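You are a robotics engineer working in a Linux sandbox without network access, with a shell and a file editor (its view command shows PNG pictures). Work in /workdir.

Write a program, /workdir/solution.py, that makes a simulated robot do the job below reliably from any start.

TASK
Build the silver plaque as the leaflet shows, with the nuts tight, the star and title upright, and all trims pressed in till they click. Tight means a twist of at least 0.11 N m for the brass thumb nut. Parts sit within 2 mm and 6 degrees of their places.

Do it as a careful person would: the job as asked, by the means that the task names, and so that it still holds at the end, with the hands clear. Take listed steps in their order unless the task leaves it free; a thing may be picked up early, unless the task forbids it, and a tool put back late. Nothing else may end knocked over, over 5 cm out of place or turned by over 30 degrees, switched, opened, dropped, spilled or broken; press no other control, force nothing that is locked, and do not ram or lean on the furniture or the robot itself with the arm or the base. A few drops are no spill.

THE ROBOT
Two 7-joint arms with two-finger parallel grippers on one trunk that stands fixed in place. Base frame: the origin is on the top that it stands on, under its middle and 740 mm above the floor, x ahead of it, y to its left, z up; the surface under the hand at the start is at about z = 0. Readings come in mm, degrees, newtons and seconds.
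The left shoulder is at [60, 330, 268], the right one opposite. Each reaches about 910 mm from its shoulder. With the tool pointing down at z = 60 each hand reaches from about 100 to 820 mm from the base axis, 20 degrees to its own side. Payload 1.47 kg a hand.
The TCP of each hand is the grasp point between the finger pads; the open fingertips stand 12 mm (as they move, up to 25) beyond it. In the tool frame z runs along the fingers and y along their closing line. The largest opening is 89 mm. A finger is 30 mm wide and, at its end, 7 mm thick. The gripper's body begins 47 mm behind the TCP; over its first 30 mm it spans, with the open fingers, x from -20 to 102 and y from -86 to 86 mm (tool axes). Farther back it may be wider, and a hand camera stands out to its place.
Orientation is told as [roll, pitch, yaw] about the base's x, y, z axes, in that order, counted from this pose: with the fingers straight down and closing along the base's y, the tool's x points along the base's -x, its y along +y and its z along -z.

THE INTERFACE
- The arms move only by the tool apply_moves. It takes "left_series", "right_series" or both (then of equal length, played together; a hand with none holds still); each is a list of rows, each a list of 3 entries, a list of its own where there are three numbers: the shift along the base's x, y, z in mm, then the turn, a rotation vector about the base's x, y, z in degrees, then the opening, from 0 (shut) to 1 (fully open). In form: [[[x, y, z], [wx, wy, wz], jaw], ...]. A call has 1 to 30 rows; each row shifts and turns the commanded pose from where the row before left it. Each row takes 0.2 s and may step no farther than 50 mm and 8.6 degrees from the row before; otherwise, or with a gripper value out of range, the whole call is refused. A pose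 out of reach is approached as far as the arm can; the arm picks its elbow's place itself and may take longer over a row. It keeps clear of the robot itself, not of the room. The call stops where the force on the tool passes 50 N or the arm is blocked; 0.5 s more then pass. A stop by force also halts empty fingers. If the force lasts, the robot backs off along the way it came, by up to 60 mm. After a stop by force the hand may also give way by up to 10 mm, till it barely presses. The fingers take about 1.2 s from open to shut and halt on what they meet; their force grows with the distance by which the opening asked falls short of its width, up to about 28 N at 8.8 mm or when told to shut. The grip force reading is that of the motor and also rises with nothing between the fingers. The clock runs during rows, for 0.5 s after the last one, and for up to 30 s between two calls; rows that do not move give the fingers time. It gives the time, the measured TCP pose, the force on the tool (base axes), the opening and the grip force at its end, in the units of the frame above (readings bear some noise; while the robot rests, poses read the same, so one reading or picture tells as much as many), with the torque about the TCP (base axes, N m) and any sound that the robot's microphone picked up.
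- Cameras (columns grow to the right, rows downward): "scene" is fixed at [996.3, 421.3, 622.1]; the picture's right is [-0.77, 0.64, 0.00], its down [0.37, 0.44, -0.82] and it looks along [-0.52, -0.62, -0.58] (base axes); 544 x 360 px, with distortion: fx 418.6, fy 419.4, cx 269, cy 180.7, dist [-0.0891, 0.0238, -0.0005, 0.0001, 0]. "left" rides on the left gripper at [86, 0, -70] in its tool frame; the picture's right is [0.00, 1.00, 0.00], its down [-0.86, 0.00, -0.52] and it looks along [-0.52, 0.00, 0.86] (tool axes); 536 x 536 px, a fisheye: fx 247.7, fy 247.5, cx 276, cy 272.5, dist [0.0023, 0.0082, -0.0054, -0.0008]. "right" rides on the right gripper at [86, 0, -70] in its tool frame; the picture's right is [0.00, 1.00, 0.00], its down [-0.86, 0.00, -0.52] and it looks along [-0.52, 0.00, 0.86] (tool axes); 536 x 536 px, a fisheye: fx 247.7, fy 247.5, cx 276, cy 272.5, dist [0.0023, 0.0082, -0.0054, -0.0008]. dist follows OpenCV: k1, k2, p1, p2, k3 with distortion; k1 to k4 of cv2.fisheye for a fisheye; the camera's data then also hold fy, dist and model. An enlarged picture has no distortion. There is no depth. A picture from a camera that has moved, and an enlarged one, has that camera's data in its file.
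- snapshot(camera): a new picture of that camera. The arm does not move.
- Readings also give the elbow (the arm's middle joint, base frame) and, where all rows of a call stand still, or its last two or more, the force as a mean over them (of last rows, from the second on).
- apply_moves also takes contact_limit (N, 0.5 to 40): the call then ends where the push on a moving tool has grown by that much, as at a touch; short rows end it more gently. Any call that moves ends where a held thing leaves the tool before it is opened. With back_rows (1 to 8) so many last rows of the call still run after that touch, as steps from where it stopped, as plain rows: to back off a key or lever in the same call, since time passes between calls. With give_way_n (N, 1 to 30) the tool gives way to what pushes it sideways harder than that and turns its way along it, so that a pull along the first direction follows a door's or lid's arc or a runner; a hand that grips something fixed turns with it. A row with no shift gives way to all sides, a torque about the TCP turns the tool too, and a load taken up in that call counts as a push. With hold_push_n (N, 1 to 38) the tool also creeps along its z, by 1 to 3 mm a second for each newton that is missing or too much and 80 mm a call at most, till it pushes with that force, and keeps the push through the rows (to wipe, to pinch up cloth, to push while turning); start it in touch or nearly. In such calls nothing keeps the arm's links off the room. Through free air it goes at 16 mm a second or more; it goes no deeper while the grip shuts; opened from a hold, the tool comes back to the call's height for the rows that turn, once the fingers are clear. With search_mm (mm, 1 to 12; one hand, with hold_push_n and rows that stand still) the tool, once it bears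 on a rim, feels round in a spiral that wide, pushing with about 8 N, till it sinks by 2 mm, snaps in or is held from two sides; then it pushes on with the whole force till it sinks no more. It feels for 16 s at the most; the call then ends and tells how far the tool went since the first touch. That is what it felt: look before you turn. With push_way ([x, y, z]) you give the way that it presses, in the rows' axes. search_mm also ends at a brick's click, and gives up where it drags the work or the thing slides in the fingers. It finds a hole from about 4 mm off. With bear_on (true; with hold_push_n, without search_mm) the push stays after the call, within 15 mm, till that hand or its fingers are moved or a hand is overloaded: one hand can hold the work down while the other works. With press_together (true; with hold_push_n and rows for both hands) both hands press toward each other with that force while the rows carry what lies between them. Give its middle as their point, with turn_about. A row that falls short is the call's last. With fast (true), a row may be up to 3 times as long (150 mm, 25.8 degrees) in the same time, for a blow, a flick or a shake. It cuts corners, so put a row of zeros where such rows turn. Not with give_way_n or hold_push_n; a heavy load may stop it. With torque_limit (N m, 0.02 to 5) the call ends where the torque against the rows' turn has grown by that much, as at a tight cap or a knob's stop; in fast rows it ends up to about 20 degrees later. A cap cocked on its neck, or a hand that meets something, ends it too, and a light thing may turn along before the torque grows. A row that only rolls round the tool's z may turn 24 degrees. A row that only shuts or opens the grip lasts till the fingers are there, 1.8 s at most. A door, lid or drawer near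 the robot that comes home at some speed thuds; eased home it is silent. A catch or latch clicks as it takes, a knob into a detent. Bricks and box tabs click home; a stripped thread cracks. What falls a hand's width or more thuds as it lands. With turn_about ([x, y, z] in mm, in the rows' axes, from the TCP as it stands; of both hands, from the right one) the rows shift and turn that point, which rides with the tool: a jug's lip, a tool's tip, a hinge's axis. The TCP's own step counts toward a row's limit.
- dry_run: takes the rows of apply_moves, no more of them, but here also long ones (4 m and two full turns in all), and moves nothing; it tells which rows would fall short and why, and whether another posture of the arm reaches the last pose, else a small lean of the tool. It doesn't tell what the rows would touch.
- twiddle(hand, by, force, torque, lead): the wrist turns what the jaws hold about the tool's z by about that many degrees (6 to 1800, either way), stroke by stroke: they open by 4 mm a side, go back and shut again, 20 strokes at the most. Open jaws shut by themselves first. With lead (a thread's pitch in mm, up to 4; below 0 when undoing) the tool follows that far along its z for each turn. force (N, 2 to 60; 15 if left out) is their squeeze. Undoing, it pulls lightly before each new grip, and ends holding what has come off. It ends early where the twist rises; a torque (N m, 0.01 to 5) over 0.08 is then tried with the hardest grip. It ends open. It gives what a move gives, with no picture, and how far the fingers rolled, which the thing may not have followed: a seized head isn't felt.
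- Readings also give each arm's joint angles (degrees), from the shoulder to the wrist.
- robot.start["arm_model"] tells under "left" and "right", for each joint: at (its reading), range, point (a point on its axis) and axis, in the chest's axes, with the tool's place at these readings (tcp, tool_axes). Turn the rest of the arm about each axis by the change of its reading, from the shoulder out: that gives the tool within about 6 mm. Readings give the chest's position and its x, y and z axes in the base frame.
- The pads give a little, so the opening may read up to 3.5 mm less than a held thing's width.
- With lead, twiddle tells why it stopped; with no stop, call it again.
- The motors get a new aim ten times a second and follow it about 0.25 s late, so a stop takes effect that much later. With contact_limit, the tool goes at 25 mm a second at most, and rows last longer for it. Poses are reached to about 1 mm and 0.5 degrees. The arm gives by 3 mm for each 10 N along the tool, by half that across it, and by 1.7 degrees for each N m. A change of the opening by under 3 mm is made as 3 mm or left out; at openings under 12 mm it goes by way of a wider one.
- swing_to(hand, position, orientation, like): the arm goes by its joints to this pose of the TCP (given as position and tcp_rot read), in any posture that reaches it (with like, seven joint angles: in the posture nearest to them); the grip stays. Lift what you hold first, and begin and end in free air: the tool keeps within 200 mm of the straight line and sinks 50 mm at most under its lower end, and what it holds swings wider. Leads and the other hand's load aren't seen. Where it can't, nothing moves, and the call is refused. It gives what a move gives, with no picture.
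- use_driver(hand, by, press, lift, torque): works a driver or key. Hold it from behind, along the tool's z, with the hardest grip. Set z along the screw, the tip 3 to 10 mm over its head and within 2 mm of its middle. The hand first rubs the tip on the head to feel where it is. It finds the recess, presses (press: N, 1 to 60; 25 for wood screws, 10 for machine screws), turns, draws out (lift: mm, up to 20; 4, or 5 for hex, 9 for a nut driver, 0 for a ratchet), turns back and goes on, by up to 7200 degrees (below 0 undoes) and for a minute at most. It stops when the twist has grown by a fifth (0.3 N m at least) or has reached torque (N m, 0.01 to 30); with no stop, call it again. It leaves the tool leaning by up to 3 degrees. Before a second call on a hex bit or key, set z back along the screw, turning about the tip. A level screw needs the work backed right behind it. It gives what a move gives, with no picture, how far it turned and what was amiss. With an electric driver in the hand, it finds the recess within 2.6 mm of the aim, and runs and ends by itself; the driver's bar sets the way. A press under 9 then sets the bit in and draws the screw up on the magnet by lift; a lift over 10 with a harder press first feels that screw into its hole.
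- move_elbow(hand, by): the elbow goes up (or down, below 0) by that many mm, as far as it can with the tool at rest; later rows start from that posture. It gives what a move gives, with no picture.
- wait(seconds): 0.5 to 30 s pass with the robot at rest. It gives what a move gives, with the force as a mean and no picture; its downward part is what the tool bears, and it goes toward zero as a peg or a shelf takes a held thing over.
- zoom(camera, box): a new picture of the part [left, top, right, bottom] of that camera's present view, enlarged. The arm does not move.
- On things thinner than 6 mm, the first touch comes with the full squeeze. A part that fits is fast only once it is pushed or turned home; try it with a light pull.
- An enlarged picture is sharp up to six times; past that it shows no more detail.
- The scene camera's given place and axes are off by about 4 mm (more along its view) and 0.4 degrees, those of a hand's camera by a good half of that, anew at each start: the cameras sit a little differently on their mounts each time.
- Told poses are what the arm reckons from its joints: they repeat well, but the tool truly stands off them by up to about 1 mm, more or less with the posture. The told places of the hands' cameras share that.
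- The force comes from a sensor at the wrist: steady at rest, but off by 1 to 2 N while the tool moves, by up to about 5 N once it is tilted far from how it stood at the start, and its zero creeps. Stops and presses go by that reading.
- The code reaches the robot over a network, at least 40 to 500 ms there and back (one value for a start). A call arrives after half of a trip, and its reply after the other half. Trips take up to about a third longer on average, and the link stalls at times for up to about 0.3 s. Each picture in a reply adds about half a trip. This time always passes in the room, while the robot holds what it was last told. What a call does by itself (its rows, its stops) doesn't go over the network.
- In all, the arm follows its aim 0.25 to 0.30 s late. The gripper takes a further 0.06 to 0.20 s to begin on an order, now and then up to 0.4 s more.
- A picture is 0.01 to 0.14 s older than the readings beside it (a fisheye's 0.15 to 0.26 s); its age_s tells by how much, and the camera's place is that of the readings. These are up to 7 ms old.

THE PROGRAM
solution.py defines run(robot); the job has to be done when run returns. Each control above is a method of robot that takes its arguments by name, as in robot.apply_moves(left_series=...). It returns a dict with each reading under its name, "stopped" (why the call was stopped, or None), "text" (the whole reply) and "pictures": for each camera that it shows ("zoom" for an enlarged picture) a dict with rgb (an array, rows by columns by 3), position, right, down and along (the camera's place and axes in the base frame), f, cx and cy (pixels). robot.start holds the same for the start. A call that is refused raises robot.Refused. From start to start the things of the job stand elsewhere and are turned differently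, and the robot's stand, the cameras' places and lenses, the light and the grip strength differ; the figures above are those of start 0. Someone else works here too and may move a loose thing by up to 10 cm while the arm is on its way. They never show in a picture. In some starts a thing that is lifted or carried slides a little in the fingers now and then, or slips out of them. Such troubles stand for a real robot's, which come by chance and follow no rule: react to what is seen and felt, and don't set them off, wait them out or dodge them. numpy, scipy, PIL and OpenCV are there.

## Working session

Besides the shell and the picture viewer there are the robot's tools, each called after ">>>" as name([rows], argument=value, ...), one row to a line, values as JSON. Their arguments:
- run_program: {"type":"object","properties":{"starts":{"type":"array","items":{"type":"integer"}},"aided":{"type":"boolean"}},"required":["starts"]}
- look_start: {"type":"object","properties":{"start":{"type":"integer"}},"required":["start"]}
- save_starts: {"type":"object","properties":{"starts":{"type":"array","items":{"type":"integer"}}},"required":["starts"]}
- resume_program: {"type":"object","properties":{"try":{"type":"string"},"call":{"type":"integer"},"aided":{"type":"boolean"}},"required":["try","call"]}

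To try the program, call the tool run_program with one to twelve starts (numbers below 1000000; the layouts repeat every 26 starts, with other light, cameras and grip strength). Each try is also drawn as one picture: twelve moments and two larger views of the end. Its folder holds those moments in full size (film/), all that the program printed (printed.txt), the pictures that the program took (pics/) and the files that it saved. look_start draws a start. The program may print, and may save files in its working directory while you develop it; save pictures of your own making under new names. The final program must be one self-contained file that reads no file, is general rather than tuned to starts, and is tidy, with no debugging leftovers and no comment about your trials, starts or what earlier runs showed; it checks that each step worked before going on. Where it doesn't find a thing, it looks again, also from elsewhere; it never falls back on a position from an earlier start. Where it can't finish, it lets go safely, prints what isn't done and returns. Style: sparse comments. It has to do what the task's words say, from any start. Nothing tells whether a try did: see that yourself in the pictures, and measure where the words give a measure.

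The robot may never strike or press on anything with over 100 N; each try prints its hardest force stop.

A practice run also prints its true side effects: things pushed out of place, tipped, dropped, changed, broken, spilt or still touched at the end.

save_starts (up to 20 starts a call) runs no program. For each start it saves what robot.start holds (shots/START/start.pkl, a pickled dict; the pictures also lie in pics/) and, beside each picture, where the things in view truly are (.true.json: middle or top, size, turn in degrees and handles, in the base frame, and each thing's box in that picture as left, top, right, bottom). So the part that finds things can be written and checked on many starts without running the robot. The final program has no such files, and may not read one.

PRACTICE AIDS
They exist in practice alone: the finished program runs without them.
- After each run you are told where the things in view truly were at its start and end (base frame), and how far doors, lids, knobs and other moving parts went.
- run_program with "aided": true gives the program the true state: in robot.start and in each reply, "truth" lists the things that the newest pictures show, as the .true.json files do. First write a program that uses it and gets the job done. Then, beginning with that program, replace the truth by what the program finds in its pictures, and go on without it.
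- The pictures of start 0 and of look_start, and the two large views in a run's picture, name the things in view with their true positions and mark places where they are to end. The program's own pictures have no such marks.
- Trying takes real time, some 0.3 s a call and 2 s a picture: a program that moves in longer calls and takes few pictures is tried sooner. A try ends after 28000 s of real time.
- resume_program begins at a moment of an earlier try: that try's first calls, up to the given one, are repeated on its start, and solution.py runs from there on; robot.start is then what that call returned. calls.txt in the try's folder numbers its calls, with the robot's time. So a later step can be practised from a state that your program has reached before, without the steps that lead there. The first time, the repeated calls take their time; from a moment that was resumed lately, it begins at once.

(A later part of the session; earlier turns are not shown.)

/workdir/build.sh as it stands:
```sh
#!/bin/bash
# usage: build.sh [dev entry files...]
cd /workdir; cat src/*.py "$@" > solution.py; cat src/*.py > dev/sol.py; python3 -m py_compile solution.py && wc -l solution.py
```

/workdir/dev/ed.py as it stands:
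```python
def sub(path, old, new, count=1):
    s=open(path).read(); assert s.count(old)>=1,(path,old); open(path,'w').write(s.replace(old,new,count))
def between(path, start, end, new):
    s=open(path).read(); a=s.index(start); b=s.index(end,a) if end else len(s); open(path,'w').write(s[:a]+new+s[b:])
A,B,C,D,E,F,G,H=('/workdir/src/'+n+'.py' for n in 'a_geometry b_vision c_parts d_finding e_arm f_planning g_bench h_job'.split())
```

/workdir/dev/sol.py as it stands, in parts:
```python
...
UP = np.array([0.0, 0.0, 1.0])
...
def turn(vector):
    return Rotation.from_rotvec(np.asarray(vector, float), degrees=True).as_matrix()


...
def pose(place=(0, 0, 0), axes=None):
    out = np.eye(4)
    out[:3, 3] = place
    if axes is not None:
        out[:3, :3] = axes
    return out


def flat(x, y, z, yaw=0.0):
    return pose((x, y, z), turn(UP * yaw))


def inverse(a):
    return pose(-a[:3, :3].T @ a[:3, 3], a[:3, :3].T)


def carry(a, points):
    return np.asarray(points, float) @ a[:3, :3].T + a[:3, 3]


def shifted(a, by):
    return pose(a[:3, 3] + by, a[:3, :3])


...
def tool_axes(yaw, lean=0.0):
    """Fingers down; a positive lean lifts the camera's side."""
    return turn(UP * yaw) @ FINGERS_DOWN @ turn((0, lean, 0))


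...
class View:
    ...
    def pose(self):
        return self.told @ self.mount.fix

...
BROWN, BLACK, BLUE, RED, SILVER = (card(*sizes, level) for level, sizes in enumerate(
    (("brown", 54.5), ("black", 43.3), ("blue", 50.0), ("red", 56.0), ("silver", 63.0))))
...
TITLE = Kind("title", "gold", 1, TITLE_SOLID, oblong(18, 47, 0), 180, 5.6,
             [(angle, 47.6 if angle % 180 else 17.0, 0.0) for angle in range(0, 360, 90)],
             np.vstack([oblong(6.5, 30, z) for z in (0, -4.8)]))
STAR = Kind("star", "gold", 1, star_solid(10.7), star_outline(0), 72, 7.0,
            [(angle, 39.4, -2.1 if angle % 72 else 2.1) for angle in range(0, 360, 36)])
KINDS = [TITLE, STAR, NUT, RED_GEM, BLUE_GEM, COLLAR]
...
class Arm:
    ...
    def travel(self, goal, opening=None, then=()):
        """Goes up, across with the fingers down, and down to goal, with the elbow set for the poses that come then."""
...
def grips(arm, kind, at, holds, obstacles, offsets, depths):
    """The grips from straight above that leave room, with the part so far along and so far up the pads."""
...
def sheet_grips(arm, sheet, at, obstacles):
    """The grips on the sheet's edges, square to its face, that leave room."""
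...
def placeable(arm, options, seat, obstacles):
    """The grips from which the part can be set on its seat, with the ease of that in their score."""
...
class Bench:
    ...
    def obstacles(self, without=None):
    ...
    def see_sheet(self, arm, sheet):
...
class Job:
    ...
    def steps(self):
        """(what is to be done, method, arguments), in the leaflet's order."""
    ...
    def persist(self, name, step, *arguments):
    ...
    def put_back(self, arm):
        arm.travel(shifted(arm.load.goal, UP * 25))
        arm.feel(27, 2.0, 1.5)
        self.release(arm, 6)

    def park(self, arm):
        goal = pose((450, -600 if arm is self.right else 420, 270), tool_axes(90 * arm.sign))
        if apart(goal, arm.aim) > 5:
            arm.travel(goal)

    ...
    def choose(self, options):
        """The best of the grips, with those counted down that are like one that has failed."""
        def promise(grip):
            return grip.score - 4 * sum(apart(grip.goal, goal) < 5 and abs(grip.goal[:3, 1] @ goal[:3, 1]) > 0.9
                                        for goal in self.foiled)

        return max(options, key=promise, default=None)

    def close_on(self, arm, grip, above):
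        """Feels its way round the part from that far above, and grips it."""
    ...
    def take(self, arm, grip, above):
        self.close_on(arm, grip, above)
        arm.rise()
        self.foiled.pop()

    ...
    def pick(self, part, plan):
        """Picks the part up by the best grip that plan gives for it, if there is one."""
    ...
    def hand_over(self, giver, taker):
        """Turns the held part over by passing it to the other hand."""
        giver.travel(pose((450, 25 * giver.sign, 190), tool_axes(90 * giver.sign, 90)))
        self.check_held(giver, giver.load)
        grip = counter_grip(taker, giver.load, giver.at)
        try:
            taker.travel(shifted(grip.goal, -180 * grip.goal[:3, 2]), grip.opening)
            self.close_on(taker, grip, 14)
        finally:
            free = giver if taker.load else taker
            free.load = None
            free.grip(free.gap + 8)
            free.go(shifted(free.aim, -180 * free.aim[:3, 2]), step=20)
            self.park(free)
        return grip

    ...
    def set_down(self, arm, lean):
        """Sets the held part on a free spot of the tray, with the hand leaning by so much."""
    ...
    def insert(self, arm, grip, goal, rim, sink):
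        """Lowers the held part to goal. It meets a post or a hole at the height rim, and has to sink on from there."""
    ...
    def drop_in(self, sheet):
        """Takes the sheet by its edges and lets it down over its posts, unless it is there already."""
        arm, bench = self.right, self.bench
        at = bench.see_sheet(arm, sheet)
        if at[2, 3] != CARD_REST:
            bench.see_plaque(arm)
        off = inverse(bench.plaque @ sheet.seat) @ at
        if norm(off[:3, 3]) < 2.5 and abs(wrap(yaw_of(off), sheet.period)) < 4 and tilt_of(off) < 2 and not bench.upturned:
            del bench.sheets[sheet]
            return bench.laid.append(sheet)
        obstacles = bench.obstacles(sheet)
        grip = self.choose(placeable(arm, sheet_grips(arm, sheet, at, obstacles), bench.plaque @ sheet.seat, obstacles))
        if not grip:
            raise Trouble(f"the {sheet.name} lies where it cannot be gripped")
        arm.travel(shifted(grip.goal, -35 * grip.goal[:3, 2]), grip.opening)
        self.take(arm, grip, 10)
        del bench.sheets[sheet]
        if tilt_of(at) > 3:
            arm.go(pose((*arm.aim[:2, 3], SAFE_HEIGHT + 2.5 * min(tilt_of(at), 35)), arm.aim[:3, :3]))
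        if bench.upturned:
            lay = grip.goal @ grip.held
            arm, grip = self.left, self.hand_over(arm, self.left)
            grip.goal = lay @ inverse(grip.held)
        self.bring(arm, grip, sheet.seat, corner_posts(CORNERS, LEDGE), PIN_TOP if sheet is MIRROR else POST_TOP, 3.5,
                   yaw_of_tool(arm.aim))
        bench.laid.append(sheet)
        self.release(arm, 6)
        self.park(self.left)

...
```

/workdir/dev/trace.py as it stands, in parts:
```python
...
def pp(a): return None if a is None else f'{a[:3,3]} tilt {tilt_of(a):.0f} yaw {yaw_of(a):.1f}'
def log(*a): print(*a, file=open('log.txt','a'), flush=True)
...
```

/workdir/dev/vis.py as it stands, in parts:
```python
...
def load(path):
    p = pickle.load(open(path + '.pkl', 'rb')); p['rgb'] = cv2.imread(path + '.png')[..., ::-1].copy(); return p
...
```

View /workdir/v/a.png

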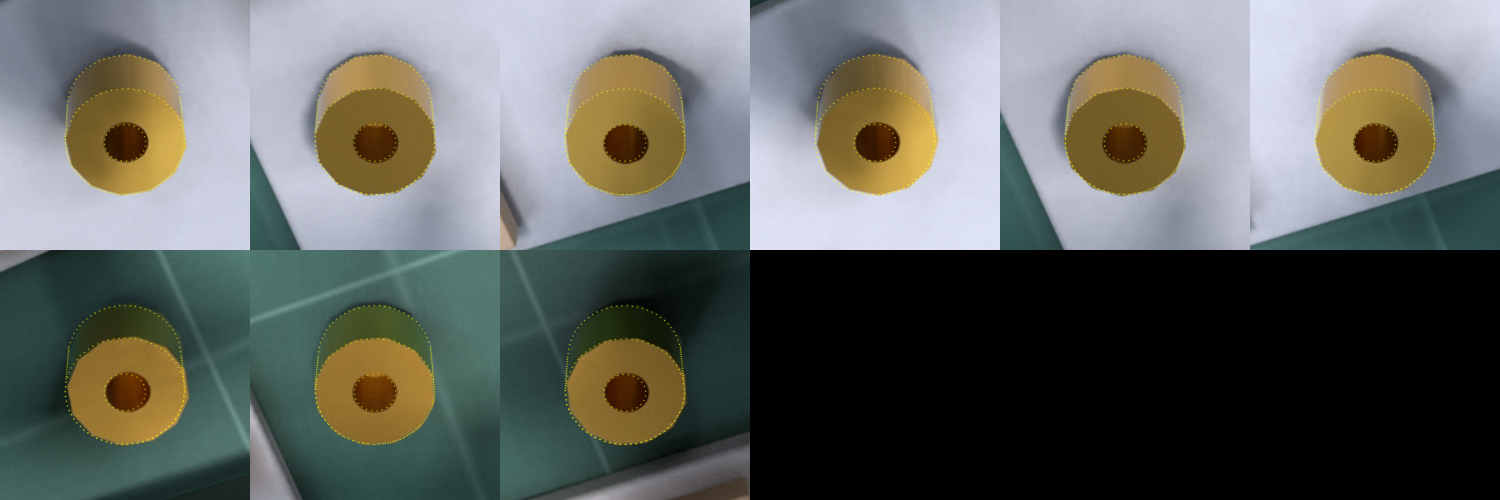

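```bash
cd /workdir && python3 - <<'E'
import sys; sys.path.insert(0,'dev')
from ed import *
sub(H,'''        giver.travel(pose((450, 25 * giver.sign, 190), tool_axes(90 * giver.sign, 90)))
''','''        kind, lay = giver.load.kind, giver.load.goal @ giver.load.held
        if kind in KINDS:
            lay = flat(*lay[:2, 3], carry(lay, kind.points)[:, 2].min() + kind.depth)
        giver.travel(pose((450, 25 * giver.sign, 190), tool_axes(90 * giver.sign, 90)))
''')
sub(H,'''            self.close_on(taker, grip, 14)
''','''            self.close_on(taker, grip, 14)
            grip.goal = lay @ inverse(grip.held)
''')
sub(H,'''            lay = grip.goal @ grip.held
            arm, grip = self.left, self.hand_over(arm, self.left)
            grip.goal = lay @ inverse(grip.held)
''','''            arm, grip = self.left, self.hand_over(arm, self.left)
''')
E
for r in 2:22 16:18 4:15 11:22 4:22; do s=${r%:*}; k=${r#*:}; echo "== $r"; awk -v k=$k '/^==== step/{on=($3==k)} on' runs/034_start$s/log.txt | grep -A12 -E 'DROP' | grep -E 'DROP|TROUBLE|^#' | cut -c1-110 | head -12; done
```

```text
== 2:22
   DROP star at [372.7 -50.7  88.1] in plaque [21.4  -0.12 88.1 ]
!!!! TROUBLE dropped on purpose ['put_trim', 'bring2', 'bring', 'insert', 'go', 'play2']
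#1827 3175s l play2<grip<release 1 [372.6, -50.7, 88.0] [0.2, 0.0, 86.7] F [1.4, 0.5, 0.2] Tz 0.06 gap 50.0 0.
#1828 3176s l play2<feel<rise 4 [372.7, -50.6, 101.7] [0.2, 0.0, 86.7] F [1.2, 0.8, 0.6] Tz 0.05 gap 50.0 0.1 
#1829 3178s l play2<go<travel 4 [372.8, -50.6, 112.4] [-0.3, 0.3, 86.7] F [1.2, 0.6, 0.5] Tz 0.06 gap 50.0 0.1
#1830 3181s l play2<go<travel 13 [400.5, 93.4, 229.9] [-0.1, 0.0, -179.9] F [1.0, 0.9, 0.4] Tz 0.06 gap 36.0 0
#1832 3183s l play2<go<travel 5 [561.0, 93.3, 229.5] [-0.1, -0.1, -180.0] F [1.3, 0.7, 0.7] Tz 0.07 gap 36.0 0
#1834 3185s l swivel<travel<look_from 0 [560.7, 93.6, 230.1] [-0.1, 0.0, 180.0] F [1.1, 0.5, 0.4] Tz 0.06 gap 
#1835 3187s l play2<go<travel 5 [559.4, 272.7, 229.7] [-0.1, 0.0, 180.0] F [1.3, 0.6, 0.7] Tz 0.05 gap 36.0 0.
#1837 3189s l play2<go<travel 5 [399.6, 273.4, 229.0] [-0.1, 0.1, 180.0] F [1.2, 0.8, 0.3] Tz 0.06 gap 35.7 0.
   DROP star at [387.4   4.3 127.7] in plaque [  9.95 -56.39 127.7 ]
!!!! TROUBLE dropped on purpose ['put_trim', 'bring2', 'bring', 'see_plaque', 'fit_plaque', 'look_from', 'trav
== 16:18
   DROP title at [428.1 172.8 132.1] in plaque [  -7.39 -112.34  132.1 ]
!!!! TROUBLE dropped on purpose ['put_trim', 'bring2', 'bring', 'see_plaque', 'fit_plaque', 'look_from', 'trav
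#1119 2257s l play2<go<travel 13 [400.3, 195.7, 230.5] [-0.2, 0.1, -179.9] F [-0.4, 0.4, 0.0] Tz -0.03 gap 36.
#1121 2260s l play2<go<travel 5 [560.2, 196.0, 230.6] [-0.2, 0.0, 180.0] F [-0.3, 0.1, -0.1] Tz -0.03 gap 36.0
#1123 2262s l play2<go<travel 5 [560.3, 376.2, 230.3] [-0.2, 0.1, -180.0] F [-0.1, -0.1, -0.1] Tz -0.03 gap 36
#1125 2264s l play2<go<travel 5 [400.2, 376.0, 230.4] [-0.2, 0.2, -180.0] F [-0.3, 0.1, 0.1] Tz -0.03 gap 36.0
#1127 2266s l swivel<travel<look_from 0 [399.9, 375.8, 230.2] [-0.2, 0.0, 180.0] F [-0.3, 0.0, -0.2] Tz -0.03 
#1128 2269s l play2<go<travel 9 [360.4, 263.5, 111.7] [0.0, 0.0, -114.9] F [-0.3, 0.4, -0.1] Tz -0.04 gap 36.0
== 4:15
   DROP nut at [513.6 237.9 115.3] in plaque [ -98.01 -159.67  115.3 ]
!!!! TROUBLE dropped on purpose ['put_nut', 'start_nut', 'bring2', 'bring', 'see_plaque', 'fit_plaque', 'look_
#877 1694s l play2<go<travel 8 [415.1, 164.7, 134.5] [0.3, 0.2, 90.2] F [0.5, -0.5, 0.0] Tz 0.01 gap 22.8 0.0 
#879 1700s l play2<go<travel 24 [358.7, 113.5, 109.8] [0.3, 0.1, -100.7] F [0.4, -0.6, -0.1] Tz 0.02 gap 0.0 2
#880 1703s l play2<feel<touch 12 [358.6, 114.1, 89.2] [0.3, 0.2, -100.7] F [0.4, -0.8, -0.1] Tz 0.02 gap 0.0 2
#881 1705s l play2<feel<rise 4 [358.4, 113.7, 103.4] [0.4, 0.1, -100.7] F [0.4, -0.6, -0.1] Tz 0.02 gap 0.0 22
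#882 1708s l play2<go<travel 13 [399.8, 196.1, 229.6] [0.2, 0.1, -179.9] F [0.4, -0.7, 0.1] Tz 0.02 gap 36.0 0
#884 1711s l play2<go<travel 5 [559.7, 195.4, 229.4] [0.2, 0.0, -179.9] F [0.6, -0.4, -0.2] Tz 0.01 gap 36.0 0
== 11:22
   DROP star at [429.  104.2 121.6] in plaque [ 11.33 -34.32 121.6 ]
!!!! TROUBLE dropped on purpose ['put_trim', 'bring2', 'bring', 'travel', 'go', 'play2']
#1479 3271s l play2<go<travel 10 [400.4, 195.5, 230.0] [0.0, 0.3, 180.0] F [0.0, -0.3, 0.2] Tz -0.01 gap 35.6 
#1481 3274s l play2<go<travel 5 [561.0, 194.8, 229.6] [-0.1, 0.0, 180.0] F [0.0, -0.2, 0.2] Tz 0.0 gap 35.6 0.
#1483 3276s l play2<go<travel 5 [559.9, 375.2, 229.8] [0.0, 0.0, 180.0] F [-0.2, -0.1, 0.2] Tz 0.0 gap 35.6 0.
#1485 3279s l play2<go<travel 5 [400.1, 375.0, 229.5] [-0.1, 0.1, 180.0] F [0.1, -0.1, 0.4] Tz -0.02 gap 35.6 
#1487 3283s l play2<go<travel 9 [439.6, 168.6, 112.2] [0.1, -0.1, -114.9] F [0.0, 0.0, 0.4] Tz 0.0 gap 35.6 0.
   DROP star at [433.2 160.4 132.8] in plaque [  8.27 -90.6  132.8 ]
!!!! TROUBLE dropped on purpose ['put_trim', 'bring2', 'bring', 'see_plaque', 'fit_plaque', 'look_from', 'trav
#1519 3352s l play2<go<travel 12 [400.8, 194.8, 229.6] [0.1, 0.4, 179.8] F [0.2, -0.3, 0.3] Tz -0.01 gap 35.6 
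#1521 3354s l play2<go<travel 5 [560.6, 195.1, 229.3] [0.0, 0.1, -179.8] F [0.3, -0.1, 0.2] Tz -0.02 gap 35.6 
#1523 3357s l play2<go<travel 5 [559.7, 374.8, 229.8] [0.1, 0.2, 180.0] F [0.0, -0.1, 0.4] Tz 0.0 gap 35.6 0.1
== 4:22
   DROP star at [386.1 249.8 128. ] in plaque [  29.59 -171.65  128.  ]
!!!! TROUBLE dropped on purpose ['put_trim', 'bring2', 'bring', 'see_plaque', 'fit_plaque', 'look_from', 'trav
#1607 3039s l play2<go<travel 9 [400.1, 195.3, 230.3] [-0.1, 0.0, 180.0] F [0.2, -1.7, -0.2] Tz 0.03 gap 36.0 
#1609 3041s l play2<go<travel 5 [559.7, 195.1, 230.3] [-0.1, -0.1, 179.9] F [0.1, -1.7, -0.2] Tz 0.04 gap 36.0
#1611 3044s l play2<go<travel 5 [559.6, 375.6, 230.4] [0.1, 0.0, -179.7] F [0.3, -1.8, 0.0] Tz 0.03 gap 36.0 0
#1613 3046s l play2<go<travel 5 [399.4, 375.7, 229.9] [0.1, 0.1, -179.7] F [0.2, -1.6, 0.2] Tz 0.03 gap 36.0 0
#1615 3049s l play2<go<travel 9 [388.7, 270.3, 113.1] [0.1, -0.2, -114.9] F [0.4, -1.8, 0.1] Tz 0.03 gap 36.0 
   DROP star at [416.3 164.2 135. ] in plaque [ -0.4  -85.98 135.  ]
!!!! TROUBLE dropped on purpose ['put_trim', 'bring2', 'bring', 'see_plaque', 'fit_plaque', 'look_from', 'trav
#1628 3075s l play2<go<travel 12 [399.6, 195.0, 230.5] [0.0, 0.2, 179.8] F [0.2, -1.9, -0.1] Tz 0.03 gap 36.0 
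#1630 3077s l play2<go<travel 5 [559.4, 195.5, 229.1] [-0.1, -0.1, 179.8] F [0.2, -2.0, -0.3] Tz 0.03 gap 36.0
#1632 3080s l play2<go<travel 5 [559.7, 375.6, 230.1] [0.0, 0.0, 179.8] F [0.2, -1.8, -0.1] Tz 0.02 gap 36.0 0
```

```bash
cd /workdir && cat > dev/flip.py <<'E'


def run(robot):
    job=Job(robot); b=job.bench; L,R=job.left,job.right
    try:
        for s in job.steps()[:3]: job.persist(*s)
        def upturn(sheet):
            at=b.see_sheet(R,sheet); ob=b.obstacles(sheet)
            g=job.choose(placeable(R,sheet_grips(R,sheet,at,ob),b.plaque@sheet.seat,ob))
            R.travel(shifted(g.goal,-35*g.goal[:3,2]),g.opening); job.take(R,g,10)
            job.hand_over(R,L); job.put_back(L); job.park(L)
        job.persist('upturn',upturn,BROWN)
        job.persist('brown',job.lay,BROWN)
        job.persist('park',job.park,R)
        for kind in (STAR,TITLE):
            def flip():
                part=[p for p in b.loose if p.kind is kind][0]
                g=job.pick(part,lambda p: grips(L,kind,p.at,square_holds,b.obstacles(p),(0,),(4.0,2.5)))
                g.held=g.held@pose(UP*kind.height,turn((180,0,0)))
                job.hand_over(L,R); R.load.held=R.load.held@pose(UP*kind.height,turn((180,0,0))); job.set_down(R,0)
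            job.persist('flip',flip)
            print(kind.name,'after flip',[pp(p.at) for p in b.loose if p.kind is kind])
            for p in b.loose: p.misses=0
            job.persist('tidy',job.tidy_all)
            print(kind.name,'after tidy',[pp(p.at) for p in b.loose if p.kind is kind])
    except Exception: log(_tb.format_exc()); raise
    finally: log(f'==== end after call {_C[0]} real {_time.time()-_T0:.0f}')
E
./build.sh dev/trace.py dev/flip.py
```

```text
2256 solution.py
```

>>> run_program(starts=[2,5,11,16])

```text
start 2: the program ran to its end; ended at 1889 s after 1163 calls; force stops 0; side effects: none; picture: runs/035_start2/film.png
truly, at the start (base frame, mm): plaque back middle [399.0, -43.0, 31.0], turned 83.0 degrees; brown window card middle [391.0, -305.0, 17.0], turned 90.0 degrees; black window card middle [549.0, -419.0, 17.0], turned 90.0 degrees; blue window card middle [391.0, -191.0, 17.0], turned 90.0 degrees; red window card middle [549.0, -305.0, 17.0], turned 90.0 degrees; silver window card middle [391.0, -419.0, 17.0], turned 90.0 degrees; mirror tile middle [549.0, -191.0, 16.0], turned 90.0 degrees; black collar middle [522.0, 111.0, 10.0], turned 1.0 degrees; black collar middle [561.0, 39.0, 4.0], turned -12.0 degrees; black collar middle [607.0, 72.0, 8.0], turned -146.0 degrees; black collar middle [532.0, 259.0, 10.0], turned -118.0 degrees; brass thumb nut middle [484.0, 158.0, 14.0], turned -108.0 degrees; brass thumb nut middle [434.0, 65.0, 8.0], turned 156.0 degrees; brass thumb nut middle [585.0, 170.0, 14.0], turned 152.0 degrees; brass thumb nut middle [344.0, 280.0, 8.0], turned -131.0 degrees; blue gem stud middle [491.0, 92.0, 14.0], turned 119.0 degrees
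truly, at the end (base frame, mm): plaque back middle [399.0, -43.0, 31.0], turned 83.0 degrees; brown window card middle [399.0, -43.0, 23.0], turned -97.0 degrees; black window card middle [549.0, -419.0, 17.0], turned 90.0 degrees; blue window card middle [391.0, -191.0, 17.0], turned 90.0 degrees; red window card middle [549.0, -305.0, 17.0], turned 90.0 degrees; silver window card middle [391.0, -419.0, 17.0], turned 90.0 degrees; mirror tile middle [549.0, -191.0, 16.0], turned 90.0 degrees; black collar middle [522.0, 111.0, 10.0], turned 1.0 degrees; black collar middle [561.0, 39.0, 4.0], turned -12.0 degrees; black collar middle [564.0, 134.0, 10.0], turned -147.0 degrees; black collar middle [532.0, 259.0, 10.0], turned -118.0 degrees; brass thumb nut middle [485.0, 128.0, 14.0], turned -106.0 degrees; brass thumb nut middle [434.0, 65.0, 8.0], turned 156.0 degrees; brass thumb nut middle [585.0, 170.0, 14.0], turned 152.0 degrees; brass thumb nut middle [344.0, 280.0, 8.0], turned -131.0 degrees; blue gem stud middle [490.0, 100.0, 14.0], turned -45.0 degrees
solution.py:1628: UserWarning: Gimbal lock detected. Setting third angle to zero since it is not possible to uniquely determine all angles.
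  arm.travel(goal)
star after flip ['[418.66 121.72  24.85] tilt 146 yaw 24.5']
tidy: the star is no longer where it was
tidy: the fingers missed the star
tidy: the fingers missed the star
tidy: the fingers missed the star
tidy: the fingers missed the star
tidy: the fingers missed the star
tidy: the fingers missed the star
star after tidy ['[398.72 116.11  18.2 ] tilt 46 yaw 30.5']
title after flip ['[387.98 182.97  14.84] tilt 177 yaw 18.3']
tidy: the fingers missed the star
tidy: the fingers missed the star
tidy: the fingers missed the star
tidy: the fingers missed the star
tidy: the fingers missed the star
tidy: the fingers missed the star
tidy: the fingers missed the star
title after tidy ['[386.35 183.38  10.59] tilt 2 yaw 174.7']

start 5: the program crashed; ended at 536 s after 302 calls; force stops 0; side effects: none; picture: runs/035_start5/film.png
truly, at the start (base frame, mm): plaque back middle [405.0, -42.0, 31.0], turned 92.0 degrees; brown window card middle [391.0, -305.0, 17.0], turned 90.0 degrees; black window card middle [549.0, -419.0, 17.0], turned 90.0 degrees; blue window card middle [391.0, -191.0, 17.0], turned 90.0 degrees; red window card middle [549.0, -305.0, 17.0], turned 90.0 degrees; silver window card middle [391.0, -419.0, 17.0], turned 90.0 degrees; mirror tile middle [549.0, -191.0, 16.0], turned 90.0 degrees; black collar middle [391.0, 67.0, 4.0], turned 77.0 degrees; black collar middle [427.0, 69.0, 7.0], turned -132.0 degrees; black collar middle [345.0, 276.0, 7.0], turned -97.0 degrees; black collar middle [575.0, 286.0, 10.0], turned -166.0 degrees; brass thumb nut middle [569.0, 107.0, 14.0], turned 20.0 degrees; brass thumb nut middle [540.0, 54.0, 8.0], turned -160.0 degrees; brass thumb nut middle [345.0, 111.0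, 11.0], turned -133.0 degrees; brass thumb nut middle [619.0, 210.0, 9.0], turned 79.0 degrees; blue gem stud middle [381.0, 116.0, 14.0], turned -178.0 degrees
truly, at the end (base frame, mm): 
setting the small parts upright: the collar has slipped out
flip: the fingers missed the star
Traceback (most recent call last):
  File "solution.py", line 2250, in run
    job.persist('flip',flip)
    ~~~~~~~~~~~^^^^^^^^^^^^^
  File "solution.py", line 2212, in _persist2
    return _persist(self,name,wrapped,*a)
  File "solution.py", line 1596, in persist
    step(*arguments)
    ~~~~^^^^^^^^^^^^
  File "solution.py", line 2210, in wrapped
    try: return step(*a)
                ~~~~^^^^
  File "solution.py", line 2246, in flip
    part=[p for p in b.loose if p.kind is kind][0]
         ~~~~~~~~~~~~~~~~~~~~~~~~~~~~~~~~~~~~~~^^^
IndexError: list index out of range

start 11: the program crashed; ended at 705 s after 329 calls; force stops 0; side effects: none; picture: runs/035_start11/film.png
truly, at the start (base frame, mm): plaque back middle [440.0, 70.0, 31.0], turned 90.0 degrees; brown window card middle [393.0, -201.0, 17.0], turned 89.0 degrees; black window card middle [549.0, -318.0, 17.0], turned 89.0 degrees; blue window card middle [395.0, -87.0, 17.0], turned 89.0 degrees; red window card middle [551.0, -204.0, 17.0], turned 89.0 degrees; silver window card middle [391.0, -315.0, 17.0], turned 89.0 degrees; mirror tile middle [553.0, -90.0, 16.0], turned 89.0 degrees; black collar middle [552.0, 153.0, 4.0], turned -170.0 degrees; black collar middle [570.0, 257.0, 10.0], turned 90.0 degrees; black collar middle [601.0, 371.0, 10.0], turned -132.0 degrees; black collar middle [559.0, 310.0, 10.0], turned 107.0 degrees; brass thumb nut middle [372.0, 201.0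, 14.0], turned -104.0 degrees; brass thumb nut middle [515.0, 257.0, 14.0], turned 90.0 degrees; brass thumb nut middle [621.0, 203.0, 9.0], turned 96.0 degrees; brass thumb nut middle [461.0, 404.0, 8.0], turned -37.0 degrees; blue gem stud middle [491.0, 159.0, 8.0], turned -156.0 degrees
truly, at the end (base frame, mm): plaque back middle [440.0, 70.0, 31.0], turned 90.0 degrees; brown window card middle [440.0, 70.0, 23.0], turned -90.0 degrees; black window card middle [549.0, -318.0, 17.0], turned 89.0 degrees; blue window card middle [395.0, -87.0, 17.0], turned 89.0 degrees; red window card middle [551.0, -204.0, 17.0], turned 89.0 degrees; silver window card middle [391.0, -315.0, 17.0], turned 89.0 degrees; mirror tile middle [553.0, -90.0, 16.0], turned 89.0 degrees; black collar middle [552.0, 153.0, 4.0], turned -170.0 degrees; black collar middle [570.0, 257.0, 10.0], turned 90.0 degrees; black collar middle [601.0, 371.0, 10.0], turned -132.0 degrees; black collar middle [559.0, 310.0, 10.0], turned 107.0 degrees; brass thumb nut middle [372.0, 201.0, 14.0], turned -104.0 degrees; brass thumb nut middle [515.0, 257.0, 14.0], turned 90.0 degrees; brass thumb nut middle [563.0, 203.0, 14.0], turned -31.0 degrees; brass thumb nut middle [461.0, 404.0, 8.0], turned -37.0 degrees; blue gem stud middle [491.0, 159.0, 8.0], turned -156.0 degrees
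solution.py:1628: UserWarning: Gimbal lock detected. Setting third angle to zero since it is not possible to uniquely determine all angles.
  arm.travel(goal)
flip: the star is no longer where it was
Traceback (most recent call last):
  File "solution.py", line 2250, in run
    job.persist('flip',flip)
    ~~~~~~~~~~~^^^^^^^^^^^^^
  File "solution.py", line 2212, in _persist2
    return _persist(self,name,wrapped,*a)
  File "solution.py", line 1596, in persist
    step(*arguments)
    ~~~~^^^^^^^^^^^^
  File "solution.py", line 2210, in wrapped
    try: return step(*a)
                ~~~~^^^^
  File "solution.py", line 2246, in flip
    part=[p for p in b.loose if p.kind is kind][0]
         ~~~~~~~~~~~~~~~~~~~~~~~~~~~~~~~~~~~~~~^^^
IndexError: list index out of range

start 16: the program crashed; ended at 718 s after 374 calls; force stops 0; side effects: none; picture: runs/035_start16/film.png
truly, at the start (base frame, mm): plaque back middle [429.0, 61.0, 31.0], turned 96.0 degrees; brown window card middle [391.0, -205.0, 17.0], turned 90.0 degrees; black window card middle [549.0, -319.0, 17.0], turned 90.0 degrees; blue window card middle [391.0, -91.0, 17.0], turned 90.0 degrees; red window card middle [549.0, -205.0, 17.0], turned 90.0 degrees; silver window card middle [391.0, -319.0, 17.0], turned 90.0 degrees; mirror tile middle [549.0, -91.0, 16.0], turned 90.0 degrees; black collar middle [551.0, 166.0, 4.0], turned -94.0 degrees; black collar middle [572.0, 129.0, 4.0], turned 51.0 degrees; black collar middle [610.0, 237.0, 8.0], turned 100.0 degrees; black collar middle [581.0, 284.0, 10.0], turned -14.0 degrees; brass thumb nut middle [374.0, 223.0, 14.0], turned 149.0 degrees; brass thumb nut middle [418.0, 216.0, 14.0], turned 135.0 degrees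; brass thumb nut middle [375.0, 293.0, 14.0], turned 101.0 degrees; brass thumb nut middle [576.0, 408.0, 9.0], turned 4.0 degrees; blue gem stud middle [476.0, 195.0, 14.0], turned 28.0 degrees
truly, at the end (base frame, mm): plaque back middle [429.0, 61.0, 31.0], turned 96.0 degrees; brown window card middle [429.0, 61.0, 23.0], turned -84.0 degrees; black window card middle [549.0, -319.0, 17.0], turned 90.0 degrees; blue window card middle [391.0, -91.0, 17.0], turned 90.0 degrees; red window card middle [549.0, -205.0, 17.0], turned 90.0 degrees; silver window card middle [391.0, -319.0, 17.0], turned 90.0 degrees; mirror tile middle [549.0, -91.0, 16.0], turned 90.0 degrees; black collar middle [551.0, 166.0, 4.0], turned -94.0 degrees; black collar middle [572.0, 129.0, 4.0], turned 51.0 degrees; black collar middle [535.0, 252.0, 10.0], turned 96.0 degrees; black collar middle [581.0, 284.0, 10.0], turned -14.0 degrees; brass thumb nut middle [374.0, 223.0, 14.0], turned 149.0 degrees; brass thumb nut middle [418.0, 216.0, 14.0], turned 135.0 degrees; brass thumb nut middle [375.0, 293.0, 14.0], turned 101.0 degrees; brass thumb nut middle [565.0, 219.0, 14.0], turned -123.0 degrees; blue gem stud middle [476.0, 195.0, 14.0], turned 28.0 degrees
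upturn: the brown card has slipped out
upturn: the right hand did not get to [ 391. -205.  160.]
upturn: the right hand did not get to [ 412. -206.  160.]
upturn: the right hand did not get to [ 412. -206.  160.]
upturn: the right hand did not get to [ 412. -206.  160.]
upturn: the right hand did not get to [ 412. -205.  160.]
upturn: the right hand did not get to [ 412. -206.  160.]
flip: the star is no longer where it was
Traceback (most recent call last):
  File "solution.py", line 2250, in run
    job.persist('flip',flip)
    ~~~~~~~~~~~^^^^^^^^^^^^^
  File "solution.py", line 2212, in _persist2
    return _persist(self,name,wrapped,*a)
  File "solution.py", line 1596, in persist
    step(*arguments)
    ~~~~^^^^^^^^^^^^
  File "solution.py", line 2210, in wrapped
    try: return step(*a)
                ~~~~^^^^
  File "solution.py", line 2246, in flip
    part=[p for p in b.loose if p.kind is kind][0]
         ~~~~~~~~~~~~~~~~~~~~~~~~~~~~~~~~~~~~~~^^^
IndexError: list index out of range
```

```bash
cd /workdir; for s in 11; do awk '/^==== step/{on=($4=="flip")} on' runs/035_start$s/log.txt | grep -v '   pic' | cut -c1-210 | head -50; done
```

```text
==== step 6 flip after call 297 real 687
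#298 632s l go<travel<confirm 14 [403.0, 263.9, 77.5] [0.0, 0.0, 175.3] F [-0.1, 0.1, 0.1] Tz 0.0 gap 48.4 0.1 q [15, -7, -4, 153, -1, 34, 7] 
   fit confirm<pick<flip [402.73 265.92   6.  ] tilt 0 yaw 49.5 d [-0.33 -0.13 -0.    0.    0.   -0.12] q 0.87
   TAKE star [402.9  263.96  32.79] yaw 176 held [-0.   -2.1  26.79] open 48.4 score 7.2
#300 634s l go<close_on<take 4 [403.1, 264.3, 45.0] [0.0, 0.0, 175.3] F [-0.2, 0.1, 0.0] Tz 0.0 gap 48.4 0.1 q [15, -1, -4, 154, 0, 27, 6] 
#301 636s l feel<close_on<take 6 [403.2, 264.3, 33.2] [0.0, 0.0, 175.3] F [-0.3, 0.0, -0.1] Tz 0.0 gap 48.4 0.1 q [15, 2, -4, 154, 0, 25, 6] 
#302 638s l grip<close_on<take 1 [403.0, 264.4, 33.2] [0.0, 0.0, 175.3] F [-0.4, 0.1, 0.1] Tz 0.0 gap 39.6 24.5 q [15, 2, -4, 154, 0, 24, 6] 
#303 640s l feel<rise<take 4 [403.1, 264.4, 46.7] [0.0, 0.0, 175.3] F [-0.5, 0.2, -0.2] Tz 0.0 gap 39.6 24.3 q [15, -1, -4, 154, 0, 27, 6] 
#304 646s l go<travel<hand_over 27 [451.2, 26.1, 190.7] [-82.3, 89.8, 7.9] F [0.1, -0.1, -0.5] Tz 0.0 gap 39.6 24.4 q [11, 18, -2, 136, 99, 86, -154] 
   fit check_held<hand_over<flip [-0.19 -1.93 16.5 ] tilt 0 yaw -54.0 d [-0.12  0.17  0.   -0.   -0.   -0.04] q 0.80
   fit check_held<hand_over<flip [-0.95 -1.87 18.08] tilt 5 yaw -53.6 d [-0.89  0.23  1.58  0.   -4.75  0.36] q 0.69
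#306 652s r go<travel<hand_over 24 [452.3, -196.6, 190.2] [-90.0, 0.2, -179.8] F [0.2, -0.1, -0.9] Tz 0.02 gap 50.8 0.0 q [13, 23, -32, 132, 80, 109, -66] 
#307 656s r go<close_on<hand_over 13 [451.0, -31.6, 190.1] [-90.0, 0.2, -179.8] F [-0.2, -0.2, -0.3] Tz -0.04 gap 50.8 0.1 q [26, 19, -19, 136, 100, 92, -63] 
#308 657s r settle<close_on<hand_over 3 [451.4, -30.1, 190.6] [-90.0, 0.2, -179.6] F [0.0, -0.3, -0.5] Tz 0.03 gap 50.8 0.1 q [29, 19, -21, 136, 100, 92, -63] 
#309 659s r settle<close_on<hand_over 3 [451.3, -31.6, 190.5] [-90.0, 0.1, -179.8] F [0.0, -0.1, -0.6] Tz 0.0 gap 50.8 0.1 q [28, 19, -21, 136, 100, 92, -63] 
#310 661s r feel<close_on<hand_over 6 [451.1, -17.9, 190.4] [-90.0, 0.1, -179.8] F [-0.1, -0.5, -0.8] Tz -0.02 gap 50.8 0.1 q [30, 19, -20, 135, 102, 91, -63] 
#311 663s r grip<close_on<hand_over 1 [451.6, -17.7, 190.7] [-90.0, 0.1, -179.9] F [1.2, 0.2, -0.3] Tz 0.01 gap 41.6 21.7 q [30, 19, -20, 135, 102, 91, -63] 
#312 665s l grip<hand_over<flip 1 [450.8, 25.9, 190.6] [-63.3, 89.7, 26.8] F [0.2, -0.1, -0.4] Tz -0.02 gap 47.6 0.1 q [11, 18, -2, 136, 98, 86, -154] 
#313 668s l go<hand_over<flip 10 [450.5, 206.0, 189.9] [-62.7, 89.7, 27.3] F [0.2, -0.2, -0.6] Tz 0.01 gap 47.6 0.2 q [-3, 21, -17, 132, 76, 104, -155] 
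#314 669s l swivel<travel<park 0 [450.6, 205.8, 189.9] [-61.5, 89.7, 28.5] F [0.2, -0.1, -0.5] Tz -0.01 gap 47.6 0.1 q [8, 22, -28, 132, 78, 107, -156] 
#315 671s l swivel<travel<park 0 [450.6, 205.5, 190.2] [116.1, 90.0, -153.9] F [0.4, -0.1, -0.4] Tz -0.04 gap 47.6 0.0 q [22, 27, -43, 132, 81, 114, -157] 
#316 675s l go<travel<park 18 [449.5, 420.7, 270.6] [0.0, -0.1, 90.1] F [-0.3, 0.0, -0.4] Tz 0.0 gap 47.6 0.1 q [26, -18, -35, 125, -11, 71, -93] 
#317 681s r go<travel<set_down 21 [504.6, 198.7, 55.6] [-0.2, 0.2, -145.0] F [0.1, -0.6, -0.8] Tz 0.02 gap 41.6 21.5 q [51, 56, -2, 60, 2, 63, 14] 
#318 683s r feel<set_down<flip 6 [504.5, 198.9, 48.7] [-0.2, 0.2, -145.0] F [0.2, -0.2, 0.2] Tz 0.01 gap 41.6 22.4 q [51, 57, -2, 60, 2, 62, 14] ['stopped in row 5 (right hand): the force on th']
#319 685s r feel<set_down<flip 13 [504.5, 199.1, 48.6] [-0.2, 0.2, -145.0] F [0.3, -0.2, 0.4] Tz 0.01 gap 41.6 21.8 q [51, 57, -2, 60, 2, 62, 14] ['stopped in row 4 (right hand): the force on th']
#320 686s r grip<release<set_down 1 [504.5, 198.9, 48.4] [-0.1, 0.2, -145.0] F [0.3, -0.2, -0.5] Tz 0.01 gap 49.6 0.2 q [51, 57, -2, 60, 2, 62, 14] 
#321 688s r feel<rise<release 4 [504.4, 198.7, 62.5] [-0.2, 0.2, -145.0] F [-0.2, -0.4, -0.7] Tz 0.01 gap 49.6 0.1 q [51, 56, -2, 60, 2, 64, 14] 
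#322 689s r go<travel<park 3 [504.1, 198.9, 112.1] [-0.2, 0.2, -145.0] F [0.1, -0.3, -0.7] Tz 0.01 gap 49.6 0.0 q [51, 53, -2, 57, 2, 70, 14] 
#323 694s r go<travel<park 19 [450.4, -601.4, 270.1] [0.0, -0.2, -90.0] F [-0.2, -0.4, -0.4] Tz 0.0 gap 49.6 0.1 q [9, 0, -44, 110, -1, 70, -124] 
#324 696s l go<travel<look_from 7 [505.1, 199.7, 111.7] [0.0, 0.1, 70.2] F [-0.2, 0.1, 0.0] Tz -0.01 gap 35.6 0.0 q [39, 9, -23, 128, 5, 44, -97] 
#326 701s l go<travel<look_from 12 [505.5, 199.9, 112.7] [0.1, 0.1, 159.9] F [-0.3, 0.0, -0.2] Tz -0.01 gap 35.6 0.1 q [49, 10, -33, 128, 8, 44, -10] 
#328 705s l go<travel<look_from 12 [505.1, 200.0, 111.6] [0.2, 0.1, -114.8] F [-0.2, 0.1, -0.1] Tz 0.0 gap 35.6 0.0 q [55, 10, -40, 128, 10, 44, 74] 
   LOCATE star [505.14 199.66  32.2 ] tilt 180 yaw 64.5 q 0.90 from [505.9  200.17  26.66]
!!!! TROUBLE the star is no longer where it was ['flip', 'set_down', 'look_again']
Traceback (most recent call last):
  File "solution.py", line 2250, in run
    job.persist('flip',flip)
    ~~~~~~~~~~~^^^^^^^^^^^^^
  File "solution.py", line 2212, in _persist2
    return _persist(self,name,wrapped,*a)
  File "solution.py", line 1596, in persist
    step(*arguments)
    ~~~~^^^^^^^^^^^^
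  File "solution.py", line 2210, in wrapped
    try: return step(*a)
                ~~~~^^^^
  File "solution.py", line 2246, in flip
    part=[p for p in b.loose if p.kind is kind][0]
         ~~~~~~~~~~~~~~~~~~~~~~~~~~~~~~~~~~~~~~^^^
IndexError: list index out of range
```

```bash
cd /workdir && awk '/^==== step/{on=($4=="upturn")} on' runs/035_start16/log.txt | grep -v '   pic' | cut -c1-250 | head -48
```

```text
==== step 3 upturn after call 223 real 500
#224 416s r go<travel<look_from 21 [390.6, -289.7, 133.6] [-0.1, 0.2, -89.7] F [-0.5, -0.1, -0.3] Tz 0.01 gap 50.0 0.1 q [30, -20, -24, 152, -11, 47, -75] 
   fit surest<resting<fit_sheet [ 391.39 -204.58   14.06] tilt 0 yaw 180.0 d [ 1.39 -0.48  0.06  0.    0.   -0.03] q 0.99
   fit surest<resting<fit_sheet [ 391.39 -204.58   14.06] tilt 0 yaw 180.0 d [ 1.39 -0.48  0.06  0.    0.   -0.03] q 0.99
   fit side_shown<resting<fit_sheet [ 391.41 -204.56   14.06] tilt 0 yaw 180.0 d [0.02 0.02 0.   0.   0.   0.  ] q 0.97
   fit side_shown<fit_sheet<see_sheet [ 391.4  -204.55   14.  ] tilt 0 yaw 180.0 d [0.01 0.02 0.   0.   0.   0.  ] q 0.97
#226 418s r go<travel<upturn 6 [428.9, -204.3, 70.1] [0.2, 0.1, -90.2] F [-1.0, 0.0, -0.3] Tz 0.01 gap 66.8 0.1 q [37, 2, -18, 145, 1, 33, -72] 
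   TAKE brown card [ 429.01 -204.6    35.86] yaw -90 held [ -0.   -37.62  21.86] open 66.75 score 11.8
#227 420s r go<close_on<take 3 [428.9, -204.8, 44.7] [0.2, 0.1, -90.2] F [-0.8, -0.1, -0.3] Tz 0.02 gap 66.8 0.1 q [37, 6, -18, 146, 4, 28, -74] 
#228 421s r settle<close_on<take 3 [429.0, -204.1, 45.9] [0.1, -0.2, -89.9] F [-0.7, -0.2, -0.1] Tz 0.01 gap 66.8 0.1 q [37, 6, -18, 146, 3, 29, -73] 
#229 423s r feel<close_on<take 4 [429.4, -203.7, 36.2] [0.1, -0.2, -89.8] F [-0.8, 0.1, -0.1] Tz 0.01 gap 66.8 0.1 q [37, 8, -17, 146, 4, 27, -74] 
#230 425s r grip<close_on<take 1 [429.3, -203.7, 36.3] [0.1, -0.2, -89.8] F [-0.7, -0.1, 0.1] Tz 0.0 gap 59.1 27.0 q [37, 8, -17, 146, 4, 27, -74] 
#231 426s r feel<rise<take 4 [429.1, -204.1, 50.2] [0.1, -0.2, -89.8] F [-0.8, -0.2, -0.6] Tz 0.0 gap 59.1 26.9 q [37, 5, -18, 145, 3, 30, -73] 
#232 432s r go<travel<hand_over 21 [450.8, -24.9, 190.6] [67.3, 89.7, -22.4] F [-1.2, 0.0, -0.6] Tz -0.17 gap 59.1 26.7 q [28, 19, -20, 136, 101, 91, -153] 
   fit check_held<hand_over<upturn [ -0.55 -37.08  21.9 ] tilt 180 yaw 112.6 d [ 0.35  0.55 -0.4   0.18  0.04  0.  ] q 0.87
   fit check_held<hand_over<upturn [ -0.52 -37.07  21.88] tilt 180 yaw 119.2 d [ 0.38  0.56 -0.42  0.17  0.04  0.02] q 0.87
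#234 434s l go<travel<hand_over 7 [354.8, 195.8, 189.2] [0.0, -0.1, 90.0] F [0.0, -0.5, -0.4] Tz 0.0 gap 36.0 0.0 q [62, -32, -35, 148, -20, 61, -48] 
#235 435s l swivel<travel<hand_over 0 [355.0, 196.0, 189.1] [0.0, 0.0, 90.0] F [0.2, -0.2, -0.3] Tz 0.0 gap 36.0 0.0 q [47, -28, -21, 148, -12, 59, -56] 
#236 437s l swivel<travel<hand_over 0 [355.1, 196.2, 189.0] [0.0, 0.0, 90.0] F [0.1, -0.2, 0.1] Tz 0.0 gap 36.0 0.1 q [35, -27, -10, 149, -5, 58, -61] 
#237 438s l swivel<travel<hand_over 0 [355.2, 196.3, 189.2] [0.1, 0.0, 90.0] F [-0.2, -0.4, 0.0] Tz 0.0 gap 36.0 0.1 q [22, -26, 3, 149, 1, 58, -67] 
#238 439s l swivel<travel<hand_over 0 [354.9, 196.1, 189.2] [0.0, 0.0, 90.0] F [-0.4, -0.4, 0.1] Tz -0.01 gap 36.0 0.0 q [7, -27, 16, 148, 9, 58, -73] 
#239 443s l go<travel<hand_over 12 [354.2, 195.5, 189.3] [-79.2, 89.5, 11.3] F [-0.3, -0.4, 0.1] Tz 0.0 gap 36.0 0.1 q [18, 10, -41, 150, 72, 104, -162] 
#240 447s l go<close_on<hand_over 13 [356.3, 30.9, 188.6] [-145.6, 89.6, -55.2] F [0.1, -0.2, -0.2] Tz -0.06 gap 36.0 0.0 q [34, 7, -23, 154, 102, 89, -160] 
#241 448s l settle<close_on<hand_over 3 [356.9, 30.2, 189.5] [-23.0, 89.9, 67.6] F [-0.5, -0.2, -0.2] Tz 0.02 gap 36.0 0.1 q [34, 6, -23, 154, 102, 88, -159] 
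#242 450s l feel<close_on<hand_over 6 [356.4, 16.5, 189.8] [-26.1, 89.9, 64.5] F [0.0, -0.2, -0.2] Tz -0.05 gap 36.0 0.1 q [35, 6, -21, 154, 104, 87, -159] 
#243 452s l grip<close_on<hand_over 1 [355.9, 16.6, 189.7] [-28.0, 89.9, 62.5] F [-1.1, -0.6, 0.3] Tz 0.1 gap 21.3 27.6 q [35, 6, -21, 154, 104, 87, -159] 
#244 454s r grip<hand_over<upturn 1 [450.4, -24.8, 190.1] [50.2, 89.7, -39.5] F [-1.5, 0.0, -0.4] Tz -0.21 gap 67.2 0.1 q [28, 19, -20, 136, 101, 91, -153] 
#245 457s r go<hand_over<upturn 10 [450.1, -204.8, 190.3] [45.7, 89.6, -44.1] F [-1.1, 0.1, -0.5] Tz -0.14 gap 67.2 0.0 q [12, 23, -33, 132, 79, 109, -156] 
#246 458s r swivel<travel<park 0 [450.1, -204.7, 190.0] [-59.0, 89.9, -148.7] F [-1.3, -0.1, -0.7] Tz -0.17 gap 67.2 0.0 q [22, 27, -44, 132, 81, 114, -156] 
#247 463s r go<travel<park 22 [450.4, -600.3, 270.8] [0.1, 0.1, -89.7] F [-1.1, -0.1, -0.5] Tz 0.01 gap 67.2 0.0 q [20, -1, -54, 110, 0, 70, -125] 
#248 468s l go<travel<put_back 21 [334.8, -206.3, 95.4] [-0.1, -0.1, 90.0] F [0.2, -0.7, -0.2] Tz -0.01 gap 13.3 0.0 q [47, 35, 20, 93, -14, 55, -18] ['stopped in row 19 (left hand): the held thing left the tool; the commanded pose is now the measure
!!!! TROUBLE the brown card has slipped out ['upturn', 'put_back', 'travel', 'go', 'play']
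#249 469s l grip<release<let_go 1 [334.7, -206.1, 95.1] [0.0, -0.1, 90.0] F [0.2, -0.3, 0.1] Tz -0.01 gap 18.5 0.1 q [47, 35, 20, 93, -14, 55, -18] 
#250 471s l feel<rise<release 4 [334.9, -205.7, 109.9] [0.0, -0.1, 90.1] F [-0.3, -0.5, -0.2] Tz 0.0 gap 18.5 0.0 q [46, 34, 20, 92, -14, 56, -19] 
#251 472s l go<travel<let_go 2 [334.8, -205.9, 111.5] [0.0, -0.1, 90.0] F [-0.1, -0.3, 0.0] Tz 0.0 gap 18.5 0.1 q [46, 34, 20, 92, -14, 57, -19] 
#252 474s r go<travel<look_from 9 [394.8, -299.1, 137.9] [-0.8, 2.2, -88.1] F [6.2, -31.1, 3.7] Tz 1.37 gap 67.5 1.5 q [29, -20, -25, 151, -8, 48, -81] 
#253 476s r go<travel<look_from 2 [392.5, -293.9, 135.0] [-0.3, 1.3, -89.1] F [8.7, -40.1, 5.7] Tz 2.03 gap 67.5 0.6 q [51, -26, -46, 151, -22, 50, -68] 
#254 477s r go<travel<look_from 2 [392.5, -293.8, 134.9] [-0.3, 1.4, -89.1] F [8.5, -39.8, 5.7] Tz 2.01 gap 67.5 0.3 q [51, -26, -46, 151, -22, 50, -68] ['right hand out of reach, approached as far as the arm can: row 1 (row 1: the arm would meet the
   fit surest<resting<fit_sheet [ 391.27 -207.42   14.03] tilt 0 yaw -177.1 d [-0.11 -2.84  0.03  0.    0.    2.92] q 0.43
   fit surest<resting<fit_sheet [ 395.93 -207.18   14.03] tilt 0 yaw -177.1 d [ 4.55 -2.6   0.03  0.    0.    2.9 ] q 0.43
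#256 478s r go<travel<look_from 3 [392.8, -293.4, 135.1] [-0.2, 1.4, -89.0] F [8.0, -38.9, 6.1] Tz 1.99 gap 67.5 1.4 q [51, -26, -46, 151, -22, 50, -68] ['right hand out of reach, approached as far as the arm can: row 1 (row 1: the arm would meet the
#257 479s r go<travel<look_from 3 [392.8, -293.6, 135.0] [-0.2, 1.3, -89.0] F [8.3, -39.1, 6.0] Tz 1.98 gap 67.5 1.3 q [51, -26, -46, 151, -22, 50, -68] ['right hand out of reach, approached as far as the arm can: row 1 (row 1: the arm would meet the
#258 480s r go<travel<look_from 3 [392.8, -293.6, 135.0] [-0.2, 1.3, -89.1] F [8.3, -39.2, 6.0] Tz 1.98 gap 67.5 1.4 q [51, -26, -46, 151, -22, 50, -68] ['right hand out of reach, approached as far as the arm can: row 1 (row 1: the arm would meet the
!!!! TROUBLE the right hand did not get to [ 391. -205.  160.] ['upturn', 'see_sheet', 'fit_sheet', 'look_from', 'travel', 'go']
#260 489s r go<travel<look_from 2 [408.4, -292.1, 134.0] [0.3, 0.1, -88.6] F [-1.7, -40.1, 8.0] Tz 2.7 gap 69.3 4.6 q [65, -28, -59, 148, -31, 52, -61] 
#261 491s r go<travel<look_from 2 [411.0, -292.4, 133.9] [-0.1, -0.2, -89.8] F [-2.6, -41.3, 7.7] Tz 2.79 gap 68.9 4.8 q [66, -27, -59, 147, -30, 52, -61] 
   fit surest<resting<fit_sheet [ 412.22 -206.5    14.18] tilt 0 yaw -177.1 d [ 0.22 -0.56  0.18  0.    0.   -2.12] q 0.71
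   fit surest<resting<fit_sheet [ 412.22 -206.5    14.18] tilt 0 yaw -177.1 d [ 0.22 -0.56  0.18  0.    0.   -2.12] q 0.71
```

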